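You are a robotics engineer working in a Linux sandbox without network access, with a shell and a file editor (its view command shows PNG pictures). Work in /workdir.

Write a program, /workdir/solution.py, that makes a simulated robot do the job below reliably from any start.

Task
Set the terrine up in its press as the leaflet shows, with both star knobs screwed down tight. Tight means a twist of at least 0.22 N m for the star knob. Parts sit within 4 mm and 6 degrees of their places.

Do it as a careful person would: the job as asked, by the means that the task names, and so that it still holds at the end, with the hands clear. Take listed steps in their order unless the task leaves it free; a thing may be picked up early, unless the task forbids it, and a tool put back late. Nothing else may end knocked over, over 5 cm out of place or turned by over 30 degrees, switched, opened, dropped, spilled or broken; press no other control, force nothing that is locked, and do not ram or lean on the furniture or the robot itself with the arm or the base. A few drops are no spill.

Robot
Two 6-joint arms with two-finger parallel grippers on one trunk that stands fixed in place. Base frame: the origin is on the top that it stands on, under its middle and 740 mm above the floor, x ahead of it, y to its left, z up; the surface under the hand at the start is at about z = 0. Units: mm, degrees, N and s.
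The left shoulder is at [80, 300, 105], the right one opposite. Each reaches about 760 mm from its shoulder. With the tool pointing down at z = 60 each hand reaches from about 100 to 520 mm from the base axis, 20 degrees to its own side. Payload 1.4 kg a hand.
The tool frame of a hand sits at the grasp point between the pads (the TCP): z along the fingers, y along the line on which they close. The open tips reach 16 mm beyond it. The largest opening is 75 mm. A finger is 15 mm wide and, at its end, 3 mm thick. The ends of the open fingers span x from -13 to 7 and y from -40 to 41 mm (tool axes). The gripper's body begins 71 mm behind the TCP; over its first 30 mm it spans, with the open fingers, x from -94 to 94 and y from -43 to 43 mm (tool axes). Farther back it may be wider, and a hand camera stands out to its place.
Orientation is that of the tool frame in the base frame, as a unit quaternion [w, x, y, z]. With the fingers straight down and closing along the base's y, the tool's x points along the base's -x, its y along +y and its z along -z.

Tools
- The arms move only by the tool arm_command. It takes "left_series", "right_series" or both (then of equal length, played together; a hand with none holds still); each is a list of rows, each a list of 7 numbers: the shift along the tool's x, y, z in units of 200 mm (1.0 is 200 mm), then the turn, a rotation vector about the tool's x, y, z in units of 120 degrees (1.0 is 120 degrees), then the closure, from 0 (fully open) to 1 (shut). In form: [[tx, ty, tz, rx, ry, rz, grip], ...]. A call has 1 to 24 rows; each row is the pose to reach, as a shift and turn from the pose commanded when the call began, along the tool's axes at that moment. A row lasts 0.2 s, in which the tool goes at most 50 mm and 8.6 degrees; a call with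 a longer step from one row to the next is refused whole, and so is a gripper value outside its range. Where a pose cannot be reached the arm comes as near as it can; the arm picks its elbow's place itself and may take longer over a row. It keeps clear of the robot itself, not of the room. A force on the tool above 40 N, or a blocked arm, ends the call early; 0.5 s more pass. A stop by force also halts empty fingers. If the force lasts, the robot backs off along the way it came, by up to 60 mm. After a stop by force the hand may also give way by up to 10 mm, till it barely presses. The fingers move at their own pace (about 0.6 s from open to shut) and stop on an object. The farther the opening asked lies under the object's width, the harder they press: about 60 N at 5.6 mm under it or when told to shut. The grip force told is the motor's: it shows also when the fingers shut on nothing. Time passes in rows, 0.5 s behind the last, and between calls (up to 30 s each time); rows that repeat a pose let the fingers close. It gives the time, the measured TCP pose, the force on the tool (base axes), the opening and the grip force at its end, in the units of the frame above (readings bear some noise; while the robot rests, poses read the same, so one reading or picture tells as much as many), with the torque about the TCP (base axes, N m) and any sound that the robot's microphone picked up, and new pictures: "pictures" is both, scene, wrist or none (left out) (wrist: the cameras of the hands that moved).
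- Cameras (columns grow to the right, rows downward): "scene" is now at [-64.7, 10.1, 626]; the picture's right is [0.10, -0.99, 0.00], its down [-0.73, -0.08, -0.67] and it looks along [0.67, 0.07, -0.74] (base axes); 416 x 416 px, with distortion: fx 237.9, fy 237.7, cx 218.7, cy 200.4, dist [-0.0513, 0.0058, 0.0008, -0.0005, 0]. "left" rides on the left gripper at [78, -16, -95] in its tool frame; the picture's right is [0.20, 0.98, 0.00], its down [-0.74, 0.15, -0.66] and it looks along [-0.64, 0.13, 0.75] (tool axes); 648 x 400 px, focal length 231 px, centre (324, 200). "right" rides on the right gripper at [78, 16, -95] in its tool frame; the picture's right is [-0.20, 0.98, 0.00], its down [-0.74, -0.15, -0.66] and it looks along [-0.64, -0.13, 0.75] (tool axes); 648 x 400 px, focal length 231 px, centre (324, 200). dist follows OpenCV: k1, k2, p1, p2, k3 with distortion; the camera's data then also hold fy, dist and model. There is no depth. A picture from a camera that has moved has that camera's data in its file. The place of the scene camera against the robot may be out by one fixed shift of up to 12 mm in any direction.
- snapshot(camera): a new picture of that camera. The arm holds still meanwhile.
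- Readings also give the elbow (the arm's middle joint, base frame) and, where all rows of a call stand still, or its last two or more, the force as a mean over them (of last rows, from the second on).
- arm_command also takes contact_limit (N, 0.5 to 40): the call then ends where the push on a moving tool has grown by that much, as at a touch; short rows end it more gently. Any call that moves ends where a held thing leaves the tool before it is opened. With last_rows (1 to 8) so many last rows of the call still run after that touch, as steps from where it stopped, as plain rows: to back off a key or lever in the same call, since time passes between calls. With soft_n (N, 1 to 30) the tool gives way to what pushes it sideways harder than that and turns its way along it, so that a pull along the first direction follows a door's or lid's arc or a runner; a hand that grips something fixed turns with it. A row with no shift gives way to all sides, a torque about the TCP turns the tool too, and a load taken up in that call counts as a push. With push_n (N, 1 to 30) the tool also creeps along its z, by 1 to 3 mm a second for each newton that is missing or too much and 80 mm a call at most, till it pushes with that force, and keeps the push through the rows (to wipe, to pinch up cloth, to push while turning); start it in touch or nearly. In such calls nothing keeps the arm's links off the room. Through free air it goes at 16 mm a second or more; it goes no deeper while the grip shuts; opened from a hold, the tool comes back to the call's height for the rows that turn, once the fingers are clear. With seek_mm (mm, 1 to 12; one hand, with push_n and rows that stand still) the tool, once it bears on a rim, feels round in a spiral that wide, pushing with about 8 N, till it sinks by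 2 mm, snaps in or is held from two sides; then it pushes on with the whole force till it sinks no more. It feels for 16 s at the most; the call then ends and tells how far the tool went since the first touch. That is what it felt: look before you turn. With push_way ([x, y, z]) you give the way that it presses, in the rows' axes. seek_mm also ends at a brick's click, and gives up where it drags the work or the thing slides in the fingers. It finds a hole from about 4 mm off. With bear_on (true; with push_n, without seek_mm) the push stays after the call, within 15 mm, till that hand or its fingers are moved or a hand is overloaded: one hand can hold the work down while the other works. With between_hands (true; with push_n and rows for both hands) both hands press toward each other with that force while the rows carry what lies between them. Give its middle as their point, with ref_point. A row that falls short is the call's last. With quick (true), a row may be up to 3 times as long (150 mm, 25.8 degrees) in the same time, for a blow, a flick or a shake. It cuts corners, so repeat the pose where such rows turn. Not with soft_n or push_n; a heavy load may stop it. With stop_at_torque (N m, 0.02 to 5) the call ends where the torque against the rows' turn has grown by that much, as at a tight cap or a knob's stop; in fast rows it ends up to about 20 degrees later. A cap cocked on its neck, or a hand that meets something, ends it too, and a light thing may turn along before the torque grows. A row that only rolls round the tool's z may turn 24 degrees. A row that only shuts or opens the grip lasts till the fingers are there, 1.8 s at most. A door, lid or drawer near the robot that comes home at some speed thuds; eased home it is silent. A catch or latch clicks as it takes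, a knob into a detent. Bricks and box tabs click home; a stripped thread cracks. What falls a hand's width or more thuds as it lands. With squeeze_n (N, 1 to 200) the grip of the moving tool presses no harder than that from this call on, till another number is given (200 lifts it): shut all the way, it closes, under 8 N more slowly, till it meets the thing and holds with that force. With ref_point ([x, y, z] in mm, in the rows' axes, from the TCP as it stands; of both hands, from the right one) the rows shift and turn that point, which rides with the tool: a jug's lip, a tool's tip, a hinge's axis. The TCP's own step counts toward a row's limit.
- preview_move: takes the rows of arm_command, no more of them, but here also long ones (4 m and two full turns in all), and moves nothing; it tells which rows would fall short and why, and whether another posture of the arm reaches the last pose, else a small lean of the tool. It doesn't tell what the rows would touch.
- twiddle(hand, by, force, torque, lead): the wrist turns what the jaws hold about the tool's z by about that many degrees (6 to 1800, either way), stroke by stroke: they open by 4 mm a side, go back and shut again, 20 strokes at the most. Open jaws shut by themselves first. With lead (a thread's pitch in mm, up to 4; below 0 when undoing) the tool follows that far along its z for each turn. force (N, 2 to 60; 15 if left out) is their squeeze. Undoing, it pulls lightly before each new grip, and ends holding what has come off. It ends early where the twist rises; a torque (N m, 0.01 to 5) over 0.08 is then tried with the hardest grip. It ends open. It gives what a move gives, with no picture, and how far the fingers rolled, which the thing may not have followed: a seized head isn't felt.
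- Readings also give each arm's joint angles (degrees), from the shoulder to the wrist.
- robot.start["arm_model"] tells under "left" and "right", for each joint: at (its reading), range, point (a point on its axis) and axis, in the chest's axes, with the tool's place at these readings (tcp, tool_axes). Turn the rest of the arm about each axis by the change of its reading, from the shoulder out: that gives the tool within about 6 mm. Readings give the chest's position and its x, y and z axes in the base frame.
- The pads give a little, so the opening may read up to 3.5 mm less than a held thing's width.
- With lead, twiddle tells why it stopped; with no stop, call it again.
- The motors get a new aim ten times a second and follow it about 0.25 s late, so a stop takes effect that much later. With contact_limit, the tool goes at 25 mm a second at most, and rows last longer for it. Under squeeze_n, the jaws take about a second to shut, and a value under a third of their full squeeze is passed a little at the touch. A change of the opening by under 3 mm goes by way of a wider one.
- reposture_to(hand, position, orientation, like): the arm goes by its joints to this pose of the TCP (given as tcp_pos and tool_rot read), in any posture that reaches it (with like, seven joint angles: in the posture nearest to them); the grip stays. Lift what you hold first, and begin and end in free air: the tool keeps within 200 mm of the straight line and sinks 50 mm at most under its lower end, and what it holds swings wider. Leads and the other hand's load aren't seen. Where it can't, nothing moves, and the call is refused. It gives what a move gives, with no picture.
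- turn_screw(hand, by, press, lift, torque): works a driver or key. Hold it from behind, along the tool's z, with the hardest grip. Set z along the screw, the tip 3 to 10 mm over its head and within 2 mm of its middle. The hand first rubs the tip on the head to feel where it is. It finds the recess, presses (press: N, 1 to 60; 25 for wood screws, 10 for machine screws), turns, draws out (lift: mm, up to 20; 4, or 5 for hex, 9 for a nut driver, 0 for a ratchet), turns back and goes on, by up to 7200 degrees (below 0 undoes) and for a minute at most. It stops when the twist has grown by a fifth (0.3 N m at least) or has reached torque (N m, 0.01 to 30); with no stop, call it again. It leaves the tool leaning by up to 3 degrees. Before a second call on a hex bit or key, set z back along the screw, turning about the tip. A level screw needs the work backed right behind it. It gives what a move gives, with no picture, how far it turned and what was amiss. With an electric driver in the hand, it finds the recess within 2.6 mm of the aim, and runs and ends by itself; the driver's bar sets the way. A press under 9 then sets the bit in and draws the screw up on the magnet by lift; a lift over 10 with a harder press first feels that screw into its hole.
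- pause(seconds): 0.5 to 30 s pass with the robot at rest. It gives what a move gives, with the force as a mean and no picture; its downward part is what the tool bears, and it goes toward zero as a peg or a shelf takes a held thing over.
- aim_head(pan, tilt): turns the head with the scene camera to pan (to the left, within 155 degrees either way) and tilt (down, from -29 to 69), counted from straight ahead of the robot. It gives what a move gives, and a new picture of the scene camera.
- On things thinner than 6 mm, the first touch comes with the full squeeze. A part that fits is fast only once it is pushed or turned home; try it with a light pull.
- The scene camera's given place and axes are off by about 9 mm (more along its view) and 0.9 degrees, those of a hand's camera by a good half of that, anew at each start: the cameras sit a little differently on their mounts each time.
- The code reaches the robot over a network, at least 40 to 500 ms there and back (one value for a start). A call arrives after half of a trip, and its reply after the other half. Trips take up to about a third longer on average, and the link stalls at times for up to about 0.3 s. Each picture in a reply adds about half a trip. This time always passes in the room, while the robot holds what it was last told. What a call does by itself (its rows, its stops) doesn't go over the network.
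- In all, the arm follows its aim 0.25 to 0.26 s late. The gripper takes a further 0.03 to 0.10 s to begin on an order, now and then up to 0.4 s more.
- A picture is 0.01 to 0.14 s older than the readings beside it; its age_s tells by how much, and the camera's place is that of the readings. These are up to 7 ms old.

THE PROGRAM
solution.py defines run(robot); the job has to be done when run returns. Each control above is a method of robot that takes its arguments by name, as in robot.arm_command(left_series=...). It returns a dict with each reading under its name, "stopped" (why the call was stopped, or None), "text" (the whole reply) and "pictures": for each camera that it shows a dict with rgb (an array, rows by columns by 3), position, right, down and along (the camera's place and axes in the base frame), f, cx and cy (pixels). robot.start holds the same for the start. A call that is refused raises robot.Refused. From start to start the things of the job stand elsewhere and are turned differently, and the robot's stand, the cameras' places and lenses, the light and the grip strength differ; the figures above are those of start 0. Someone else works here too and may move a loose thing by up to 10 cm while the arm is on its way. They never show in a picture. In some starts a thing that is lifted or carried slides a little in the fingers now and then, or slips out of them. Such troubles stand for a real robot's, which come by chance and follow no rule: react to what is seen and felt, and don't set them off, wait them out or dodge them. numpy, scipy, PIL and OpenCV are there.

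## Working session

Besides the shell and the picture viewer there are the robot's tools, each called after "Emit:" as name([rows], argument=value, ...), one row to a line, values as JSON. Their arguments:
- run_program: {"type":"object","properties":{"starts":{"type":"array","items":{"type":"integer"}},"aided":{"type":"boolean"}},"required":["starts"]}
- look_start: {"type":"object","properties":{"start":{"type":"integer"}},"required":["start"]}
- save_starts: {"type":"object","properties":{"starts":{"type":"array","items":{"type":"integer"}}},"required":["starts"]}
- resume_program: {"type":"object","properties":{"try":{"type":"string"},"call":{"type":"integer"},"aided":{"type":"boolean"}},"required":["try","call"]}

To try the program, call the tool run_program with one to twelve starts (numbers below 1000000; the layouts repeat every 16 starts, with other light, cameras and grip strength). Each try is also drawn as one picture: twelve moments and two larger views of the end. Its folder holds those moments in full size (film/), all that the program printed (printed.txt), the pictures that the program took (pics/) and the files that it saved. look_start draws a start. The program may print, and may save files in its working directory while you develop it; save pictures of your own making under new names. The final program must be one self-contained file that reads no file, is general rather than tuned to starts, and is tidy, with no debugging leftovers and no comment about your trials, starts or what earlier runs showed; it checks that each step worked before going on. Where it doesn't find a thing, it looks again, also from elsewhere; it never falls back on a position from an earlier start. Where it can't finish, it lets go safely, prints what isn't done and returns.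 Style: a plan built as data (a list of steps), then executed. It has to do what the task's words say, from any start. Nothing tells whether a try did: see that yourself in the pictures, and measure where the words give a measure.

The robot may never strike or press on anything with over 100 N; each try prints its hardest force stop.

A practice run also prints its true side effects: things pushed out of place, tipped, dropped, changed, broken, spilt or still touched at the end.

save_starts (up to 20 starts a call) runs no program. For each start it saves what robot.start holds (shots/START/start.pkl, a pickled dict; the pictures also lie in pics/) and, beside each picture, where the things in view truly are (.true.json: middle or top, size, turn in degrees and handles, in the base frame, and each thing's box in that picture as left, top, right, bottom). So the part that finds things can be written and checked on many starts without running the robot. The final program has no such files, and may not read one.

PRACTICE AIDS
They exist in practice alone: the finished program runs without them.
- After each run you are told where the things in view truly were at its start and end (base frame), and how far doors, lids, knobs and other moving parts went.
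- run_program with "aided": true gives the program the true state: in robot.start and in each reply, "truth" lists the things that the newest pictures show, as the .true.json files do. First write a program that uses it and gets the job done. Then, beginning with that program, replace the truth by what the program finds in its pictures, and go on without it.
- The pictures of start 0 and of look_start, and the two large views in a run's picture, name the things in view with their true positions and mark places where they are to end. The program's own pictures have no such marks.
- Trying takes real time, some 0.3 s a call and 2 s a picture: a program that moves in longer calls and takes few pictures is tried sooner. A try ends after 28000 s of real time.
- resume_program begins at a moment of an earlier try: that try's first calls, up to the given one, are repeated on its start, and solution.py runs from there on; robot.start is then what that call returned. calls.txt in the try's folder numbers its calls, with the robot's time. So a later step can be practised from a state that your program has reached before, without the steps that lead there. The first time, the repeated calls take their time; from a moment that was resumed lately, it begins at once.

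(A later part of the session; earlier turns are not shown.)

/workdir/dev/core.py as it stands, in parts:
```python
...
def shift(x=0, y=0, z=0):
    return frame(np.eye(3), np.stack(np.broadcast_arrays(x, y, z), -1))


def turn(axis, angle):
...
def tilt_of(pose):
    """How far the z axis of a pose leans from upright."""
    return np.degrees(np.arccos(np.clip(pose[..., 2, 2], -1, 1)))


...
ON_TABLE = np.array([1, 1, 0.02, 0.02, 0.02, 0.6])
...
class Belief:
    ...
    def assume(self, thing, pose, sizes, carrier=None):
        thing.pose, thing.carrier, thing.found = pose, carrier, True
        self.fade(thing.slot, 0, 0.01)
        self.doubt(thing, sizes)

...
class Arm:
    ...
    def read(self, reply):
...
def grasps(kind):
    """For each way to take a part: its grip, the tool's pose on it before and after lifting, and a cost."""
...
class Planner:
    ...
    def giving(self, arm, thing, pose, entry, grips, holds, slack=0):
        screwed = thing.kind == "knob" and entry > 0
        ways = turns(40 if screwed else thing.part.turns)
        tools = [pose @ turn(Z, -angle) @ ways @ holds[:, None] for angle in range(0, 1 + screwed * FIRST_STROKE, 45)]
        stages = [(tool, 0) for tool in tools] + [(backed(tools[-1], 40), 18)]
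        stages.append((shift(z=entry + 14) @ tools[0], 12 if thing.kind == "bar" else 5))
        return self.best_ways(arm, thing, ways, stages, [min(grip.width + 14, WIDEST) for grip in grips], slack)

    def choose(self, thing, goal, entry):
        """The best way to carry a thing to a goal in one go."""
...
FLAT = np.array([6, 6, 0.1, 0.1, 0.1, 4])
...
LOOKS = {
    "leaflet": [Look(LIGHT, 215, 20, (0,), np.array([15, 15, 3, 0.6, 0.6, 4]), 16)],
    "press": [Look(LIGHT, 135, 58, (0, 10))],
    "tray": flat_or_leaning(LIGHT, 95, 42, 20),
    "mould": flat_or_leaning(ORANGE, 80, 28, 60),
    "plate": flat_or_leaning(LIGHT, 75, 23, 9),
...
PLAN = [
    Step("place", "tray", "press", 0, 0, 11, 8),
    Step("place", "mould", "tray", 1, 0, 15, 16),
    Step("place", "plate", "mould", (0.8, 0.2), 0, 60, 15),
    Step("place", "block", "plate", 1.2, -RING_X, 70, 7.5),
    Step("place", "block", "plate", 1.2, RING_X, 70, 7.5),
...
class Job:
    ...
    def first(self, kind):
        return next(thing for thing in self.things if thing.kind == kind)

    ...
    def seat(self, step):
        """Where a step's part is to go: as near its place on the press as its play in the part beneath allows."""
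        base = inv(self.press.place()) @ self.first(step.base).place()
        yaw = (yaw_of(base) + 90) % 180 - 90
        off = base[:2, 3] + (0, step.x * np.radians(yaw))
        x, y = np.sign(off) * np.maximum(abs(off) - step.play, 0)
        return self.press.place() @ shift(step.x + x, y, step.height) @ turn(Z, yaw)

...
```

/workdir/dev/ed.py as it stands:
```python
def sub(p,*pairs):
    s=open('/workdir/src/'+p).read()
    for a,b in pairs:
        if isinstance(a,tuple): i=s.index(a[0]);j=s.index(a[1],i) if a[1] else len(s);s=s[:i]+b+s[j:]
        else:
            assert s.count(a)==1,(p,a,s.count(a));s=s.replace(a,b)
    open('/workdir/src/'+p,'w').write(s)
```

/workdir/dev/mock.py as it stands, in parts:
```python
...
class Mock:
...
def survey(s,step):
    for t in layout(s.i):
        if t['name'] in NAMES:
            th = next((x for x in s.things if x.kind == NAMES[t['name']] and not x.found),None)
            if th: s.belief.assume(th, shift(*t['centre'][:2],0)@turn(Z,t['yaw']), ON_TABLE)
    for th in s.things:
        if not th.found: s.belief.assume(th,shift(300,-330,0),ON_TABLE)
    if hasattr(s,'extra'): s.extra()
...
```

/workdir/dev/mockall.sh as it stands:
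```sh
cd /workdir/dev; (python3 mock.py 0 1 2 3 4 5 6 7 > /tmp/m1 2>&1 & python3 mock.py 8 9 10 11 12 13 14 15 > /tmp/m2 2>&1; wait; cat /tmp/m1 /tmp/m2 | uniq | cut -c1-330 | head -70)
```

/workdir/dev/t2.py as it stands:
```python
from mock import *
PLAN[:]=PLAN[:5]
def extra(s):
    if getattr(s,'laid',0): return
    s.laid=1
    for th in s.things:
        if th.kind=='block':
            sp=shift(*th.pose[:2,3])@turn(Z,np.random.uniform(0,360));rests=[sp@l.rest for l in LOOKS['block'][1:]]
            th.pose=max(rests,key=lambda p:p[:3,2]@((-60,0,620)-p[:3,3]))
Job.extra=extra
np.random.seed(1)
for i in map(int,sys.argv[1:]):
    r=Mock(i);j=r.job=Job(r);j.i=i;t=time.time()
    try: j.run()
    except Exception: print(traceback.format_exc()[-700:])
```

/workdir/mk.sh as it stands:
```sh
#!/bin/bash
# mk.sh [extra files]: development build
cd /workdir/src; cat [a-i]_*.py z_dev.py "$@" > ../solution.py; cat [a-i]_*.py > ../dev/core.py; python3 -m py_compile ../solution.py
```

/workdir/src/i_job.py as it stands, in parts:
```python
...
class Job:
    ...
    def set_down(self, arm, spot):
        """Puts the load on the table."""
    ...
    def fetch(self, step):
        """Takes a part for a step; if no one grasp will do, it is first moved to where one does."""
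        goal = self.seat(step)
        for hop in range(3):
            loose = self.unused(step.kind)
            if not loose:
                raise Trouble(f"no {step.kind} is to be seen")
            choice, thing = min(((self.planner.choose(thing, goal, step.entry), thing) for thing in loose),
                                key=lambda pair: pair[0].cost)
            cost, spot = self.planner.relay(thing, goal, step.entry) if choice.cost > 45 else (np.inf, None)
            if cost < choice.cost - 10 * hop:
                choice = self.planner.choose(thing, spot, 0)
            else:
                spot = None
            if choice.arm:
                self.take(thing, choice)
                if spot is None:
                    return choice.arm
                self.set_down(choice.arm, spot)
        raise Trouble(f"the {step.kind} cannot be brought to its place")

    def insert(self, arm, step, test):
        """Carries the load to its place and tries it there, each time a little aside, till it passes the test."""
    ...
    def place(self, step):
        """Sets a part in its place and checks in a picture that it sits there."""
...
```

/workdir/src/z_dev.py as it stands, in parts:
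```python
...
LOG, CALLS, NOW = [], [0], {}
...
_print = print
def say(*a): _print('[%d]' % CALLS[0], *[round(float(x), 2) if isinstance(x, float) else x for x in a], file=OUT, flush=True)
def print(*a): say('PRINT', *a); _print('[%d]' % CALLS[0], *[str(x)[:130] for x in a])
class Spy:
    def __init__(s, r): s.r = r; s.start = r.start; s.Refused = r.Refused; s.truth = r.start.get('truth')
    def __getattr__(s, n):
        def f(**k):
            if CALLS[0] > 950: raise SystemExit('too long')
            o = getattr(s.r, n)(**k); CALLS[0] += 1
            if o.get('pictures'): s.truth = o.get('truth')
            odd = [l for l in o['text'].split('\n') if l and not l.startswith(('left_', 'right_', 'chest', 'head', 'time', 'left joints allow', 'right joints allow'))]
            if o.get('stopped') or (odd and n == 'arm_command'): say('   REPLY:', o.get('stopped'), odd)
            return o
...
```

```bash
cd /workdir; cat > dev/t3.py <<'E'
from mock import *
np.random.seed(1)
for i in map(int,sys.argv[1:]):
    r=Mock(i);j=r.job=Job(r);j.i=i;j.survey(PLAN[0])
    for st in PLAN[:3]:
        th=j.first(st.kind);j.belief.assume(th,shift(0,0,st.height),ON_TABLE,j.press)
    out=[]
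    for th,st in zip([t for t in j.things if t.kind=='block'],PLAN[3:5]):
        p0=th.pose;g=j.seat(st);gr,re,ho,co=j.planner.grasps['block']
        tl=np.array([np.degrees(np.arcsin(h[0,2])) for h in ho]).round()
        giv=[[int(t) for t,c in zip(tl,j.planner.giving(a,th,g,st.entry,gr,ho)[0]) if np.isfinite(c) and abs(t)>50] for a in j.arms]
        s=''
        for yaw in range(0,180,30):
            sp=shift(*p0[:2,3])@turn(Z,yaw);ok=[]
            for l in LOOKS['block'][1:]:
                th.pose=sp@l.rest;ok.append(j.planner.choose(th,g,st.entry).arm is not None)
            s+=str(sum(ok))
        th.pose=p0;out.append(s+' '+str(giv))
    print(i,out,flush=True)
E
(./py dev/t3.py 0 1 2 3 4 5 6 7 > /tmp/a1 2>&1 & ./py dev/t3.py 8 9 10 11 12 13 14 15 > /tmp/a2 2>&1; wait); cat /tmp/a1 /tmp/a2 | cut -c1-220
```

```text
0 ['002220 [[-66, -60, -54, 54, 60, 66, 72, 78], [-54, 54, 60, 66, 72, 78]]', '102220 [[-72, -66, -60, -54, 54, 60, 66, 72, 78], [-72, -66, -60, -54, 54, 60, 66, 72]]']
1 ['112222 [[54, 60, 66, 72], [54, 60, 66, 72]]', '022100 [[66, 72], [-66, -60, 54, 60, 66, 72, 78]]']
2 ['000210 [[54, 60, 66, 72, 78], [-72, -66, -60, -54, 54, 60, 66, 72, 78]]', '112122 [[-78, -72, -66, -60, -54, 54, 60, 66, 72, 78], [-66, -60, -54, 54, 60, 66, 72, 78]]']
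3 ['112221 [[-72, -66, -60, -54, 54, 60, 66, 72, 78], [54, 60, 66, 72]]', '222222 [[54, 60, 66, 72, 78], [54, 60, 66, 72, 78]]']
4 ['122211 [[-66, -60, -54, 54, 60, 66, 72, 78], [-78, -72, -66, -60, -54, 54, 60, 66, 72, 78]]', '112221 [[-72, -66, -60, -54, 54, 60, 66, 72, 78], [54, 60, 66, 72, 78]]']
5 ['000100 [[-78, -72, -66, -60, -54, 54, 60, 66, 72, 78], [-72, -66, -60, -54, 54, 60, 66, 72]]', '001000 [[54, 60, 66, 72, 78], [-66, -60, -54, 54, 60, 66, 72, 78]]']
6 ['111001 [[54, 60, 66, 72, 78], [-54, 54, 60, 66, 72]]', '011111 [[-66, -60, -54, 54, 60, 66, 72], [-78, -72, -66, -60, -54, 54, 60, 66, 72]]']
7 ['011011 [[-78, -72, -66, -60, -54, 54, 60, 66, 72, 78], [54, 60, 66, 72, 78]]', '112222 [[54, 60, 66, 72], [-54, 54, 60, 66, 72]]']
8 ['111222 [[-66, -60, -54, 54, 60, 66, 72, 78], [-54, 54, 60, 66, 72, 78]]', '112221 [[-72, -66, -60, -54, 54, 60, 66, 72, 78], [54, 60, 66, 72, 78]]']
9 ['221112 [[-66, -60, -54, 54, 60, 66, 72, 78], [-54, 54, 60, 66, 72, 78]]', '111122 [[-72, -66, -60, -54, 54, 60, 66, 72, 78], [-66, -60, -54, 54, 60, 66, 72, 78]]']
10 ['000110 [[-60, 54, 60, 66, 72, 78], [-72, -66, -60, -54, 54, 60, 66, 72]]', '112121 [[54, 60, 66, 72, 78], [-78, -72, -66, -60, -54, 54, 60, 66, 72, 78]]']
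11 ['111111 [[-66, -60, -54, 54, 60, 66, 72, 78], [-72, -66, -60, -54, 54, 60, 66, 72, 78]]', '000120 [[-72, -66, -60, -54, 54, 60, 66, 72, 78], [-66, -60, -54, 54, 60, 66, 72, 78]]']
12 ['000110 [[54, 60, 66, 72], [-72, -66, -60, 54, 60, 66, 72]]', '121122 [[-78, -72, -66, -60, -54, 54, 60, 66, 72], [-66, -60, -54, 54, 60, 66, 72]]']
13 ['001210 [[-54, 54, 60, 66, 72], [-78, -72, -66, -60, -54, 54, 60, 66, 72, 78]]', '000100 [[54, 60, 66, 72], [54, 60, 66, 72]]']
14 ['111222 [[-78, -72, -66, -60, -54, 54, 60, 66, 72, 78], [54, 60, 66, 72, 78]]', '211222 [[-78, -72, -66, -60, -54, 54, 60, 66, 72, 78], [-72, -66, -60, -54, 54, 60, 66, 72, 78]]']
15 ['122211 [[-66, -60, -54, 54, 60, 66, 72], [-78, -72, -66, -60, -54, 54, 60, 66, 72, 78]]', '002221 [[54, 60, 66, 72, 78], [54, 60, 66, 72, 78]]']
```

```bash
cd /workdir; cat > dev/e1.py <<'E'
from ed import sub
sub('i_job.py',
("""                self.set_down(choice.arm, spot)
        raise""","""                self.set_down(choice.arm, spot)
            elif tilt_of(thing.place()) > 80:  # a block that lies may as well be stood on its other end
                self.belief.assume(thing, thing.place() @ shift(z=thing.shape.height) @ turn(X, 180), FLAT)
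        raise"""))
E
./py dev/e1.py; ./mk.sh y_stress.txt; (./py dev/t2.py 0 1 2 3 4 5 6 7 > /tmp/a1 2>&1 & ./py dev/t2.py 8 9 10 11 12 13 14 15 > /tmp/a2 2>&1; wait); cat /tmp/a1 /tmp/a2 | grep -c "is in its press";  grep -i -A3 "Traceback\|Error" /tmp/a1 /tmp/a2 | head; bash dev/mockall.sh | cut -c1-170 | grep -v "^==" | head -20
```

```text
9
tray l 15/12 | mould l 30/18 | plate r 23/24 | block r 11/18 | block r 13/18 | bar r 36/30 | knob r 13/18 | turn r 7/18 | knob l 34/42 | turn l 20/36 | The terrine is in 
tray r 15/0 | relay 21 mould l 12/30 | mould r 12/0 | plate r 29/30 | block r 12/18 | block r 13/12 | bar r 23/18 | knob r 14/18 | turn r 8/18 | knob r 17/24 | turn r 11/
tray l 14/12 | mould l 10/0 | plate r 16/18 | block r 13/24 | block r 12/12 | bar r 20/18 | knob l 17/18 | turn l 7/18 | knob r 21/24 | turn r 7/18 | The terrine is in it
tray l 15/12 | mould l 33/18 | plate r 43/48 | block l 17/24 | block l 30/42 | bar l 33/36 | knob r 34/42 | turn r 20/36 | knob l 20/24 | turn l 11/24 | The terrine is in
tray l 18/12 | relay 57 mould l 42/25 | mould r 13/0 | plate r 18/24 | block r 12/18 | block r 12/12 | bar r 20/18 | knob r 25/36 | turn l 15/18 | knob r 16/18 | turn r 7
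tray l 19/6 | relay 33 mould l 21/42 | mould l 10/0 | plate r 26/30 | block r 14/24 | block l 15/18 | bar l 19/18 | knob l 21/30 | turn l 15/30 | knob r 16/18 | turn r 7/
tray l 14/6 | mould l 32/18 | plate r 29/30 | block l 15/18 | block l 16/6 | bar l 19/12 | knob l 13/18 | turn l 7/18 | knob r 20/18 | turn r 8/18 | The terrine is in its
tray l 15/12 | mould l 32/18 | plate r 26/30 | block r 13/18 | block r 19/30 | bar l 36/36 | knob r 20/24 | turn r 11/24 | knob l 20/24 | turn l 9/18 | The terrine is in 
tray l 15/6 | mould l 31/18 | plate r 26/30 | block l 17/24 | block r 18/24 | bar l 20/12 | knob l 30/42 | turn l 19/36 | knob r 28/36 | turn l 14/18 | The terrine is in 
tray l 14/6 | mould l 9/0 | plate r 18/18 | block l 15/18 | block r 19/12 | bar l 21/12 | knob l 13/18 | turn l 7/18 | knob l 14/18 | turn l 7/18 | The terrine is in its 
tray l 19/0 | relay 20 mould l 8/6 | mould r 12/0 | plate r 13/12 | block r 11/12 | block r 12/18 | bar r 22/24 | knob r 14/18 | turn r 7/18 | knob r 16/18 | turn r 8/18 
tray l 18/12 | mould l 33/8 | plate r 15/12 | block r 11/12 | block r 11/18 | bar r 17/12 | knob r 17/24 | turn r 11/24 | knob r 13/18 | turn r 6/18 | The terrine is in i
tray l 16/6 | mould l 21/6 | plate r 26/24 | block l 14/18 | block r 15/18 | bar l 23/18 | knob l 14/18 | turn l 7/18 | knob r 21/24 | turn r 11/18 | The terrine is in it
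tray r 14/12 | relay 28 mould l 17/36 | mould r 12/0 | plate r 12/12 | block r 11/18 | block r 12/12 | bar r 18/12 | knob r 15/18 | turn r 8/18 | knob r 13/18 | turn r 6/
tray l 14/6 | mould l 12/6 | plate l 14/18 | block l 11/18 | block r 16/24 | bar r 22/18 | knob r 17/24 | turn r 10/18 | knob l 24/30 | turn l 9/18 | The terrine is in it
tray r 19/24 | relay 24 mould l 14/30 | mould r 13/0 | plate r 13/12 | block r 11/18 | block r 12/12 | bar r 18/12 | knob r 16/18 | turn r 7/18 | knob r 13/18 | turn r 7/
```

```bash
cd /workdir; python3 - <<'E'
s=open('src/z_dev.py').read()
s=s.replace("def print(*a): say('PRINT', *a); _print('[%d]' % CALLS[0], *[str(x)[:130] for x in a])","def print(*a):\n    say('PRINT', *a)\n    if not a[0].startswith(('To ', 'real')): _print('[%d]' % CALLS[0], a[0][:60])")
s=s.replace("CALLS[0] > 950","CALLS[0] > 800")
open('src/z_dev.py','w').write(s)
E
./mk.sh y_stress.txt; ./py dev/smoke.py 2>&1 | tail -3 | cut -c1-150
```

```text
[49] Not done: place the tray, place the mould, place the plate, 
```

Emit:
run_program(starts=[48,49,50,52,54,56,57,58,60,61,62,63], aided=true)

```text
start 48: the program ran to its end; ended at 1289 s after 450 calls; force stops 0; side effects: none; picture: runs/023_start48/film.png
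truly, at the start (base frame, mm): terrine press middle [380.0, 17.0, 67.0], turned -2.0 degrees; drip tray middle [287.0, 258.0, 10.0], turned 164.0 degrees; terrine mould middle [557.0, 241.0, 30.0], turned -169.0 degrees; pressing plate middle [565.0, -399.0, 18.0], turned 59.0 degrees; bridge bar middle [553.0, -83.0, 6.0], turned -92.0 degrees; pusher block middle [465.0, -233.0, 20.0], turned -140.0 degrees; pusher block middle [399.0, -230.0, 20.0], turned 143.0 degrees; star knob middle [405.0, -93.0, 12.0], turned -155.0 degrees; star knob middle [290.0, -199.0, 12.0], turned -136.0 degrees; tart shell middle [357.0, -487.0, 12.0], turned 124.0 degrees; salmon cone middle [463.0, -518.0, 49.0], turned 90.0 degrees; tart shell middle [277.0, -487.0, 12.0], turned 90.0 degrees; avocado cone middle [527.0, -518.0, 49.0], turned 90.0 degrees; pastry tray middle [317.0, -527.0, 6.0], turned -90.0 degrees; cone stand middle [495.0, -550.0, 15.0], turned -90.0 degrees; tart shell middle [357.0, -567.0, 12.0], turned 141.0 degrees
truly, at the end (base frame, mm): terrine press middle [380.0, 17.0, 67.0], turned -2.0 degrees; drip tray middle [429.0, 303.0, 45.0], turned 149.0 degrees; terrine mould middle [557.0, 241.0, 30.0], turned -169.0 degrees; pressing plate middle [565.0, -399.0, 18.0], turned 59.0 degrees; bridge bar middle [553.0, -83.0, 6.0], turned -92.0 degrees; pusher block middle [465.0, -233.0, 20.0], turned -140.0 degrees; pusher block middle [399.0, -230.0, 20.0], turned 143.0 degrees; star knob middle [405.0, -93.0, 12.0], turned -155.0 degrees; star knob middle [290.0, -199.0, 12.0], turned -136.0 degrees
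[450] Not done: place the tray, place the mould, place the plate,

start 49: the program ran to its end; ended at 1291 s after 437 calls; force stops 0; side effects: none; picture: runs/023_start49/film.png
truly, at the start (base frame, mm): terrine press middle [459.0, -220.0, 67.0], turned -70.0 degrees; drip tray middle [173.0, -28.0, 10.0], turned -48.0 degrees; terrine mould middle [559.0, 82.0, 30.0], turned 171.0 degrees; pressing plate middle [571.0, -526.0, 18.0], turned -172.0 degrees; bridge bar middle [315.0, -229.0, 6.0], turned -86.0 degrees; pusher block middle [205.0, -267.0, 20.0], turned -112.0 degrees; pusher block middle [390.0, -556.0, 20.0], turned 131.0 degrees; star knob middle [368.0, -435.0, 12.0], turned 162.0 degrees; star knob middle [285.0, -566.0, 12.0], turned -60.0 degrees; tart shell middle [277.0, -687.0, 12.0], turned 90.0 degrees; pump spout middle [405.0, 452.0, 36.0], turned -90.0 degrees; pastry tray middle [317.0, -727.0, 6.0], turned -90.0 degrees; tart shell middle [277.0, -767.0, 12.0], turned 107.0 degrees; tart shell middle [357.0, -687.0, 12.0], turned 124.0 degrees; drying block middle [405.0, 530.0, 10.0], turned -90.0 degrees; salmon cone middle [463.0, -718.0, 49.0], turned 90.0 degrees
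truly, at the end (base frame, mm): terrine press middle [459.0, -220.0, 67.0], turned -70.0 degrees; drip tray middle [459.0, -221.0, 21.0], turned 110.0 degrees; terrine mould middle [460.0, -220.0, 45.0], turned 110.0 degrees; pressing plate middle [459.0, -220.0, 78.0], turned 110.0 degrees; bridge bar middle [368.0, -119.0, 17.0], turned -85.0 degrees; pusher block middle [475.0, -266.0, 90.0], turned 12.0 degrees; pusher block middle [441.0, -175.0, 90.0], turned -166.0 degrees; star knob middle [368.0, -435.0, 12.0], turned 162.0 degrees; star knob middle [285.0, -566.0, 12.0], turned -60.0 degrees
[437] Not done: place the bar.

start 50: the program ran to its end; ended at 1841 s after 580 calls; force stops 0; side effects: none; picture: runs/023_start50/film.png
truly, at the start (base frame, mm): terrine press middle [365.0, 39.0, 67.0], turned -95.0 degrees; drip tray middle [256.0, 421.0, 10.0], turned 109.0 degrees; terrine mould middle [410.0, 237.0, 30.0], turned -3.0 degrees; pressing plate middle [551.0, -223.0, 18.0], turned 6.0 degrees; bridge bar middle [172.0, 99.0, 6.0], turned 59.0 degrees; pusher block middle [451.0, -135.0, 20.0], turned 77.0 degrees; pusher block middle [314.0, -217.0, 20.0], turned -86.0 degrees; star knob middle [499.0, 23.0, 12.0], turned -34.0 degrees; star knob middle [273.0, -160.0, 12.0], turned -144.0 degrees; tart shell middle [357.0, -387.0, 12.0], turned 124.0 degrees; salmon cone middle [463.0, -418.0, 49.0], turned 90.0 degrees; tart shell middle [277.0, -387.0, 12.0], turned 90.0 degrees; pastry tray middle [317.0, -427.0, 6.0], turned -90.0 degrees; salmon cone middle [463.0, -482.0, 49.0], turned 90.0 degrees; tart shell middle [357.0, -467.0, 12.0], turned 141.0 degrees; cone stand middle [495.0, -450.0, 15.0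], turned -90.0 degrees
truly, at the end (base frame, mm): terrine press middle [365.0, 39.0, 67.0], turned -95.0 degrees; pressing plate middle [551.0, -223.0, 18.0], turned 6.0 degrees; bridge bar middle [172.0, 99.0, 6.0], turned 59.0 degrees; pusher block middle [451.0, -135.0, 20.0], turned 77.0 degrees; pusher block middle [314.0, -217.0, 20.0], turned -86.0 degrees; star knob middle [499.0, 23.0, 12.0], turned -34.0 degrees; star knob middle [273.0, -160.0, 12.0], turned -144.0 degrees
[580] Not done: place the tray, place the mould, place the plate,

start 52: the program ran to its end; ended at 829 s after 370 calls; force stops 0; side effects: none; picture: runs/023_start52/film.png
truly, at the start (base frame, mm): terrine press middle [393.0, -66.0, 67.0], turned -91.0 degrees; drip tray middle [380.0, 241.0, 10.0], turned 95.0 degrees; terrine mould middle [648.0, 221.0, 30.0], turned -77.0 degrees; pressing plate middle [562.0, -437.0, 18.0], turned 131.0 degrees; bridge bar middle [186.0, -124.0, 6.0], turned 49.0 degrees; pusher block middle [345.0, -372.0, 20.0], turned -35.0 degrees; pusher block middle [251.0, -301.0, 20.0], turned 34.0 degrees; star knob middle [375.0, -271.0, 12.0], turned -27.0 degrees; star knob middle [468.0, -321.0, 12.0], turned -49.0 degrees; tart shell middle [357.0, -537.0, 12.0], turned 124.0 degrees; salmon cone middle [463.0, -568.0, 49.0], turned 90.0 degrees; tart shell middle [277.0, -537.0, 12.0], turned 90.0 degrees; avocado cone middle [527.0, -568.0, 49.0], turned 90.0 degrees; pastry tray middle [317.0, -577.0, 6.0], turned -90.0 degrees; pump spout middle [405.0, 602.0, 36.0], turned -90.0 degrees; cone stand middle [495.0, -600.0, 15.0], turned -90.0 degrees
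truly, at the end (base frame, mm): terrine press middle [393.0, -66.0, 67.0], turned -91.0 degrees; drip tray middle [393.0, -67.0, 21.0], turned 89.0 degrees; terrine mould middle [394.0, -67.0, 45.0], turned -92.0 degrees; pressing plate middle [393.0, -66.0, 78.0], turned -92.0 degrees; bridge bar middle [393.0, -66.0, 116.0], turned 89.0 degrees; pusher block middle [394.0, -19.0, 90.0], turned 134.0 degrees; pusher block middle [391.0, -114.0, 90.0], turned 93.0 degrees; star knob middle [375.0, -271.0, 12.0], turned -27.0 degrees; star knob middle [451.0, -308.0, 12.0], turned -44.0 degrees
[370] The terrine is in its press and both knobs are tight.

start 54: the program ran to its end; ended at 1868 s after 569 calls; force stops 0; side effects: none; picture: runs/023_start54/film.png
truly, at the start (base frame, mm): terrine press middle [352.0, 148.0, 67.0], turned -106.0 degrees; drip tray middle [195.0, 441.0, 10.0], turned 96.0 degrees; terrine mould middle [577.0, 431.0, 30.0], turned -157.0 degrees; pressing plate middle [463.0, -209.0, 18.0], turned 125.0 degrees; bridge bar middle [205.0, 126.0, 6.0], turned -95.0 degrees; pusher block middle [77.0, -23.0, 20.0], turned -50.0 degrees; pusher block middle [367.0, -55.0, 20.0], turned 45.0 degrees; star knob middle [116.0, 113.0, 12.0], turned 179.0 degrees; star knob middle [343.0, -186.0, 12.0], turned 11.0 degrees; salmon cone middle [413.0, -368.0, 49.0], turned 90.0 degrees; avocado cone middle [477.0, -368.0, 49.0], turned 90.0 degrees; tart shell middle [307.0, -337.0, 12.0], turned 124.0 degrees; salmon cone middle [413.0, -432.0, 49.0], turned 90.0 degrees; cone stand middle [445.0, -400.0, 15.0], turned -90.0 degrees; avocado cone middle [477.0, -432.0, 49.0], turned 90.0 degrees; tart shell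 middle [307.0, -417.0, 12.0], turned 141.0 degrees
truly, at the end (base frame, mm): terrine press middle [352.0, 148.0, 67.0], turned -106.0 degrees; drip tray middle [269.0, 268.0, 23.0], turned 115.0 degrees; terrine mould middle [577.0, 431.0, 30.0], turned -157.0 degrees; pressing plate middle [463.0, -209.0, 18.0], turned 125.0 degrees; bridge bar middle [205.0, 126.0, 6.0], turned -95.0 degrees; pusher block middle [77.0, -23.0, 20.0], turned -50.0 degrees; pusher block middle [367.0, -55.0, 20.0], turned 45.0 degrees; star knob middle [116.0, 113.0, 12.0], turned 179.0 degrees; star knob middle [343.0, -186.0, 12.0], turned 11.0 degrees; tart shell middle [227.0, -417.0, 12.0], turned 107.0 degrees; tart shell middle [227.0, -337.0, 12.0], turned 90.0 degrees
[569] Not done: place the tray, place the mould, place the plate,

start 56: the program ran to its end; ended at 1317 s after 517 calls; force stops 0; side effects: none; picture: runs/023_start56/film.png
truly, at the start (base frame, mm): terrine press middle [403.0, 102.0, 67.0], turned 163.0 degrees; drip tray middle [264.0, 340.0, 10.0], turned 165.0 degrees; terrine mould middle [579.0, 355.0, 30.0], turned 167.0 degrees; pressing plate middle [465.0, -287.0, 18.0], turned -95.0 degrees; bridge bar middle [203.0, -53.0, 6.0], turned -95.0 degrees; pusher block middle [380.0, -125.0, 20.0], turned 6.0 degrees; pusher block middle [382.0, -226.0, 20.0], turned 88.0 degrees; star knob middle [173.0, -238.0, 12.0], turned 75.0 degrees; star knob middle [597.0, -257.0, 12.0], turned 16.0 degrees; tart shell middle [357.0, -387.0, 12.0], turned 124.0 degrees; salmon cone middle [463.0, -418.0, 49.0], turned 90.0 degrees; tart shell middle [277.0, -387.0, 12.0], turned 90.0 degrees; pastry tray middle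 [317.0, -427.0, 6.0], turned -90.0 degrees; salmon cone middle [463.0, -482.0, 49.0], turned 90.0 degrees; tart shell middle [357.0, -467.0, 12.0], turned 141.0 degrees; cone stand middle [495.0, -450.0, 15.0], turned -90.0 degrees
truly, at the end (base frame, mm): terrine press middle [403.0, 102.0, 67.0], turned 163.0 degrees; drip tray middle [404.0, 101.0, 21.0], turned 163.0 degrees; terrine mould middle [404.0, 102.0, 45.0], turned 163.0 degrees; pressing plate middle [403.0, 102.0, 78.0], turned -16.0 degrees; bridge bar middle [403.0, 102.0, 116.0], turned 163.0 degrees; pusher block middle [451.0, 89.0, 90.0], turned 134.0 degrees; pusher block middle [357.0, 116.0, 90.0], turned 102.0 degrees; star knob middle [173.0, -238.0, 12.0], turned 75.0 degrees; star knob middle [597.0, -257.0, 12.0], turned 16.0 degrees
[517] The terrine is in its press and both knobs are tight.

start 57: the program ran to its end; ended at 960 s after 378 calls; force stops 0; side effects: none; picture: runs/023_start57/film.png
truly, at the start (base frame, mm): terrine press middle [313.0, 117.0, 67.0], turned -88.0 degrees; drip tray middle [232.0, 411.0, 10.0], turned -1.0 degrees; terrine mould middle [421.0, 465.0, 30.0], turned 97.0 degrees; pressing plate middle [398.0, -177.0, 18.0], turned -91.0 degrees; bridge bar middle [127.0, 98.0, 6.0], turned -67.0 degrees; pusher block middle [336.0, -85.0, 20.0], turned 135.0 degrees; pusher block middle [153.0, -232.0, 20.0], turned 118.0 degrees; star knob middle [74.0, -89.0, 12.0], turned 32.0 degrees; star knob middle [258.0, -140.0, 12.0], turned 58.0 degrees; avocado cone middle [427.0, -368.0, 49.0], turned 90.0 degrees; salmon cone middle [363.0, -368.0, 49.0], turned 90.0 degrees; cone stand middle [395.0, -400.0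, 15.0], turned -90.0 degrees; avocado cone middle [427.0, -432.0, 49.0], turned 90.0 degrees; salmon cone middle [363.0, -432.0, 49.0], turned 90.0 degrees; tart shell middle [257.0, -337.0, 12.0], turned 124.0 degrees; tart shell middle [257.0, -417.0, 12.0], turned 141.0 degrees
truly, at the end (base frame, mm): terrine press middle [313.0, 117.0, 67.0], turned -88.0 degrees; drip tray middle [312.0, 116.0, 21.0], turned -88.0 degrees; terrine mould middle [314.0, 116.0, 45.0], turned -88.0 degrees; pressing plate middle [313.0, 117.0, 78.0], turned -88.0 degrees; bridge bar middle [127.0, 98.0, 6.0], turned -67.0 degrees; pusher block middle [335.0, -97.0, 13.0], turned 160.0 degrees; pusher block middle [310.0, 165.0, 90.0], turned -59.0 degrees; star knob middle [74.0, -89.0, 12.0], turned 32.0 degrees; star knob middle [258.0, -140.0, 12.0], turned 58.0 degrees; tart shell middle [177.0, -417.0, 12.0], turned 107.0 degrees; tart shell middle [177.0, -337.0, 12.0], turned 90.0 degrees
[378] Not done: place the block, place the bar.

start 58: the program ran to its end; ended at 776 s after 345 calls; force stops 0; side effects: none; picture: runs/023_start58/film.png
truly, at the start (base frame, mm): terrine press middle [295.0, -148.0, 67.0], turned -162.0 degrees; drip tray middle [384.0, 273.0, 10.0], turned -101.0 degrees; terrine mould middle [504.0, 262.0, 30.0], turned -99.0 degrees; pressing plate middle [510.0, -348.0, 18.0], turned -84.0 degrees; bridge bar middle [258.0, 196.0, 6.0], turned -91.0 degrees; pusher block middle [499.0, -124.0, 20.0], turned 0.0 degrees; pusher block middle [350.0, -300.0, 20.0], turned 78.0 degrees; star knob middle [296.0, -328.0, 12.0], turned 100.0 degrees; star knob middle [433.0, 60.0, 12.0], turned 167.0 degrees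; tart shell middle [357.0, -487.0, 12.0], turned 124.0 degrees; salmon cone middle [463.0, -518.0, 49.0], turned 90.0 degrees; tart shell middle [277.0, -487.0, 12.0], turned 90.0 degrees; avocado cone middle [527.0, -518.0, 49.0], turned 90.0 degrees; pastry tray middle [317.0, -527.0, 6.0], turned -90.0 degrees; cone stand middle [495.0, -550.0, 15.0], turned -90.0 degrees; tart shell middle [357.0, -567.0, 12.0], turned 141.0 degrees
truly, at the end (base frame, mm): terrine press middle [295.0, -148.0, 67.0], turned -162.0 degrees; drip tray middle [295.0, -149.0, 21.0], turned -162.0 degrees; terrine mould middle [294.0, -149.0, 45.0], turned -162.0 degrees; pressing plate middle [293.0, -151.0, 78.0], turned -162.0 degrees; bridge bar middle [294.0, -148.0, 116.0], turned -162.0 degrees; pusher block middle [339.0, -136.0, 90.0], turned 121.0 degrees; star knob middle [296.0, -328.0, 12.0], turned 100.0 degrees; star knob middle [433.0, 60.0, 12.0], turned 167.0 degrees
[345] The terrine is in its press and both knobs are tight.

start 60: the program ran to its end; ended at 822 s after 336 calls; force stops 0; side effects: none; picture: runs/023_start60/film.png
truly, at the start (base frame, mm): terrine press middle [404.0, 83.0, 67.0], turned -92.0 degrees; drip tray middle [228.0, 351.0, 10.0], turned 132.0 degrees; terrine mould middle [531.0, 273.0, 30.0], turned 93.0 degrees; pressing plate middle [492.0, -226.0, 18.0], turned 95.0 degrees; bridge bar middle [294.0, 86.0, 6.0], turned -87.0 degrees; pusher block middle [427.0, -137.0, 20.0], turned 171.0 degrees; pusher block middle [231.0, -92.0, 20.0], turned -70.0 degrees; star knob middle [157.0, 109.0, 12.0], turned 148.0 degrees; star knob middle [201.0, -200.0, 12.0], turned -172.0 degrees;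 tart shell middle [357.0, -387.0, 12.0], turned 124.0 degrees; salmon cone middle [463.0, -418.0, 49.0], turned 90.0 degrees; tart shell middle [277.0, -387.0, 12.0], turned 90.0 degrees; pastry tray middle [317.0, -427.0, 6.0], turned -90.0 degrees; salmon cone middle [463.0, -482.0, 49.0], turned 90.0 degrees; tart shell middle [357.0, -467.0, 12.0], turned 141.0 degrees; cone stand middle [495.0, -450.0, 15.0], turned -90.0 degrees
truly, at the end (base frame, mm): terrine press middle [404.0, 83.0, 67.0], turned -92.0 degrees; drip tray middle [404.0, 82.0, 21.0], turned 88.0 degrees; terrine mould middle [403.0, 83.0, 45.0], turned -92.0 degrees; pressing plate middle [404.0, 84.0, 78.0], turned -93.0 degrees; bridge bar middle [294.0, 86.0, 6.0], turned -87.0 degrees; pusher block middle [453.0, -117.0, 13.0], turned 110.0 degrees; pusher block middle [401.0, 36.0, 90.0], turned -58.0 degrees; star knob middle [157.0, 109.0, 12.0], turned 148.0 degrees; star knob middle [201.0, -200.0, 12.0], turned -172.0 degrees
[336] Not done: place the block, place the bar.

start 61: the program ran to its end; ended at 1273 s after 536 calls; force stops 0; side effects: none; picture: runs/023_start61/film.png
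truly, at the start (base frame, mm): terrine press middle [383.0, -185.0, 67.0], turned -99.0 degrees; drip tray middle [210.0, 97.0, 10.0], turned 139.0 degrees; terrine mould middle [563.0, 175.0, 30.0], turned -87.0 degrees; pressing plate middle [468.0, -436.0, 18.0], turned 173.0 degrees; bridge bar middle [254.0, -149.0, 6.0], turned -88.0 degrees; pusher block middle [502.0, -331.0, 20.0], turned -109.0 degrees; pusher block middle [491.0, -165.0, 20.0], turned 14.0 degrees; star knob middle [157.0, -109.0, 12.0], turned -172.0 degrees; star knob middle [278.0, -438.0, 12.0], turned 72.0 degrees; pump spout middle [405.0, 552.0, 36.0], turned -90.0 degrees; terrine press leaflet middle [680.0, -147.0, 133.0], turned -91.0 degrees; tart shell middle [357.0, -587.0, 12.0], turned 124.0 degrees; tart shell middle [277.0, -587.0, 12.0], turned 90.0 degrees; salmon cone middle [463.0, -618.0, 49.0], turned 90.0 degrees; drying block middle [405.0, 630.0, 10.0], turned -90.0 degrees; avocado cone middle [527.0, -618.0, 49.0], turned 90.0 degrees
truly, at the end (base frame, mm): terrine press middle [383.0, -185.0, 67.0], turned -99.0 degrees; drip tray middle [383.0, -184.0, 21.0], turned 81.0 degrees; terrine mould middle [383.0, -185.0, 45.0], turned -99.0 degrees; pressing plate middle [382.0, -185.0, 78.0], turned -99.0 degrees; bridge bar middle [383.0, -185.0, 116.0], turned 81.0 degrees; pusher block middle [388.0, -138.0, 90.0], turned -139.0 degrees; pusher block middle [373.0, -233.0, 90.0], turned 67.0 degrees; star knob middle [157.0, -109.0, 12.0], turned -172.0 degrees; star knob middle [278.0, -438.0, 12.0], turned 72.0 degrees
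[536] The terrine is in its press and both knobs are tight.

start 62: the program ran to its end; ended at 717 s after 285 calls; force stops 0; side effects: none; picture: runs/023_start62/film.png
truly, at the start (base frame, mm): terrine press middle [313.0, 103.0, 67.0], turned -3.0 degrees; drip tray middle [235.0, 288.0, 10.0], turned 43.0 degrees; terrine mould middle [491.0, 343.0, 30.0], turned 61.0 degrees; pressing plate middle [375.0, -86.0, 18.0], turned -6.0 degrees; bridge bar middle [167.0, -191.0, 6.0], turned -92.0 degrees; pusher block middle [394.0, -177.0, 20.0], turned -48.0 degrees; pusher block middle [225.0, -134.0, 20.0], turned 114.0 degrees; star knob middle [237.0, -235.0, 12.0], turned 145.0 degrees; star knob middle [437.0, -301.0, 12.0], turned 97.0 degrees; salmon cone middle [413.0, -468.0, 49.0], turned 90.0 degrees; avocado cone middle [477.0, -468.0, 49.0], turned 90.0 degrees; tart shell middle [307.0, -437.0, 12.0], turned 124.0 degrees; cone stand middle [445.0, -500.0, 15.0], turned -90.0 degrees; salmon cone middle [413.0, -532.0, 49.0], turned 90.0 degrees; pastry tray middle [267.0, -477.0, 6.0], turned -90.0 degrees; avocado cone middle [477.0, -532.0, 49.0], turned 90.0 degrees
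truly, at the end (base frame, mm): terrine press middle [313.0, 103.0, 67.0], turned -3.0 degrees; drip tray middle [314.0, 103.0, 21.0], turned 177.0 degrees; terrine mould middle [314.0, 102.0, 45.0], turned -3.0 degrees; pressing plate middle [313.0, 103.0, 78.0], turned -3.0 degrees; bridge bar middle [167.0, -191.0, 6.0], turned -92.0 degrees; pusher block middle [265.0, 105.0, 90.0], turned -51.0 degrees; pusher block middle [203.0, -198.0, 13.0], turned 13.0 degrees; star knob middle [237.0, -235.0, 12.0], turned 145.0 degrees; star knob middle [437.0, -301.0, 12.0], turned 97.0 degrees; tart shell middle [227.0, -517.0, 12.0], turned 107.0 degrees; tart shell middle [227.0, -437.0, 12.0], turned 90.0 degrees
[285] Not done: place the block, place the bar.

start 63: the program ran to its end; ended at 1272 s after 506 calls; force stops 0; side effects: none; picture: runs/023_start63/film.png
truly, at the start (base frame, mm): terrine press middle [390.0, -157.0, 67.0], turned -89.0 degrees; drip tray middle [406.0, 124.0, 10.0], turned -86.0 degrees; terrine mould middle [556.0, 178.0, 30.0], turned -75.0 degrees; pressing plate middle [518.0, -260.0, 18.0], turned 76.0 degrees; bridge bar middle [184.0, 27.0, 6.0], turned -60.0 degrees; pusher block middle [405.0, -408.0, 20.0], turned -39.0 degrees; pusher block middle [256.0, -246.0, 20.0], turned -133.0 degrees; star knob middle [227.0, -149.0, 12.0], turned 33.0 degrees; pump spout middle [405.0, 552.0, 36.0], turned -90.0 degrees; terrine press leaflet middle [683.0, -168.0, 133.0], turned -89.0 degrees; tart shell middle [357.0, -587.0, 12.0], turned 124.0 degrees; tart shell middle [277.0, -587.0, 12.0], turned 90.0 degrees; salmon cone middle [463.0, -618.0, 49.0], turned 90.0 degrees; drying block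 middle [405.0, 630.0, 10.0], turned -90.0 degrees; avocado cone middle [527.0, -618.0, 49.0], turned 90.0 degrees; pastry tray middle [317.0, -627.0, 6.0], turned -90.0 degrees
truly, at the end (base frame, mm): terrine press middle [390.0, -157.0, 67.0], turned -89.0 degrees; drip tray middle [390.0, -156.0, 21.0], turned -89.0 degrees; terrine mould middle [392.0, -155.0, 45.0], turned -89.0 degrees; pressing plate middle [391.0, -156.0, 78.0], turned 91.0 degrees; bridge bar middle [390.0, -156.0, 116.0], turned -89.0 degrees; pusher block middle [392.0, -204.0, 90.0], turned -7.0 degrees; pusher block middle [390.0, -109.0, 90.0], turned -133.0 degrees; star knob middle [227.0, -149.0, 12.0], turned 33.0 degrees; star knob middle [192.0, -384.0, 12.0], turned -9.0 degrees
[506] The terrine is in its press and both knobs are tight.
```

```bash
cd /workdir && wc -l src/*.py && ls runs | tail -30 && cat mk.sh
```

```text
   182 src/a_geometry.py
   190 src/b_parts.py
   194 src/c_vision.py
   154 src/d_belief.py
   258 src/e_arm.py
   111 src/f_room.py
   174 src/g_planner.py
   168 src/h_survey.py
   523 src/i_job.py
    71 src/z_dev.py
  2025 total
020_start68
020_start69
020_start70
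020_start71
021_start72
021_start73
021_start74
021_start75
021_start76
021_start77
021_start78
021_start79
021_start80
021_start83
021_start86
021_start87
022_start90
022_start93
023_start48
023_start49
023_start50
023_start52
023_start54
023_start56
023_start57
023_start58
023_start60
023_start61
023_start62
023_start63
#!/bin/bash
# mk.sh [extra files]: development build
cd /workdir/src; cat [a-i]_*.py z_dev.py "$@" > ../solution.py; cat [a-i]_*.py > ../dev/core.py; python3 -m py_compile ../solution.py
```

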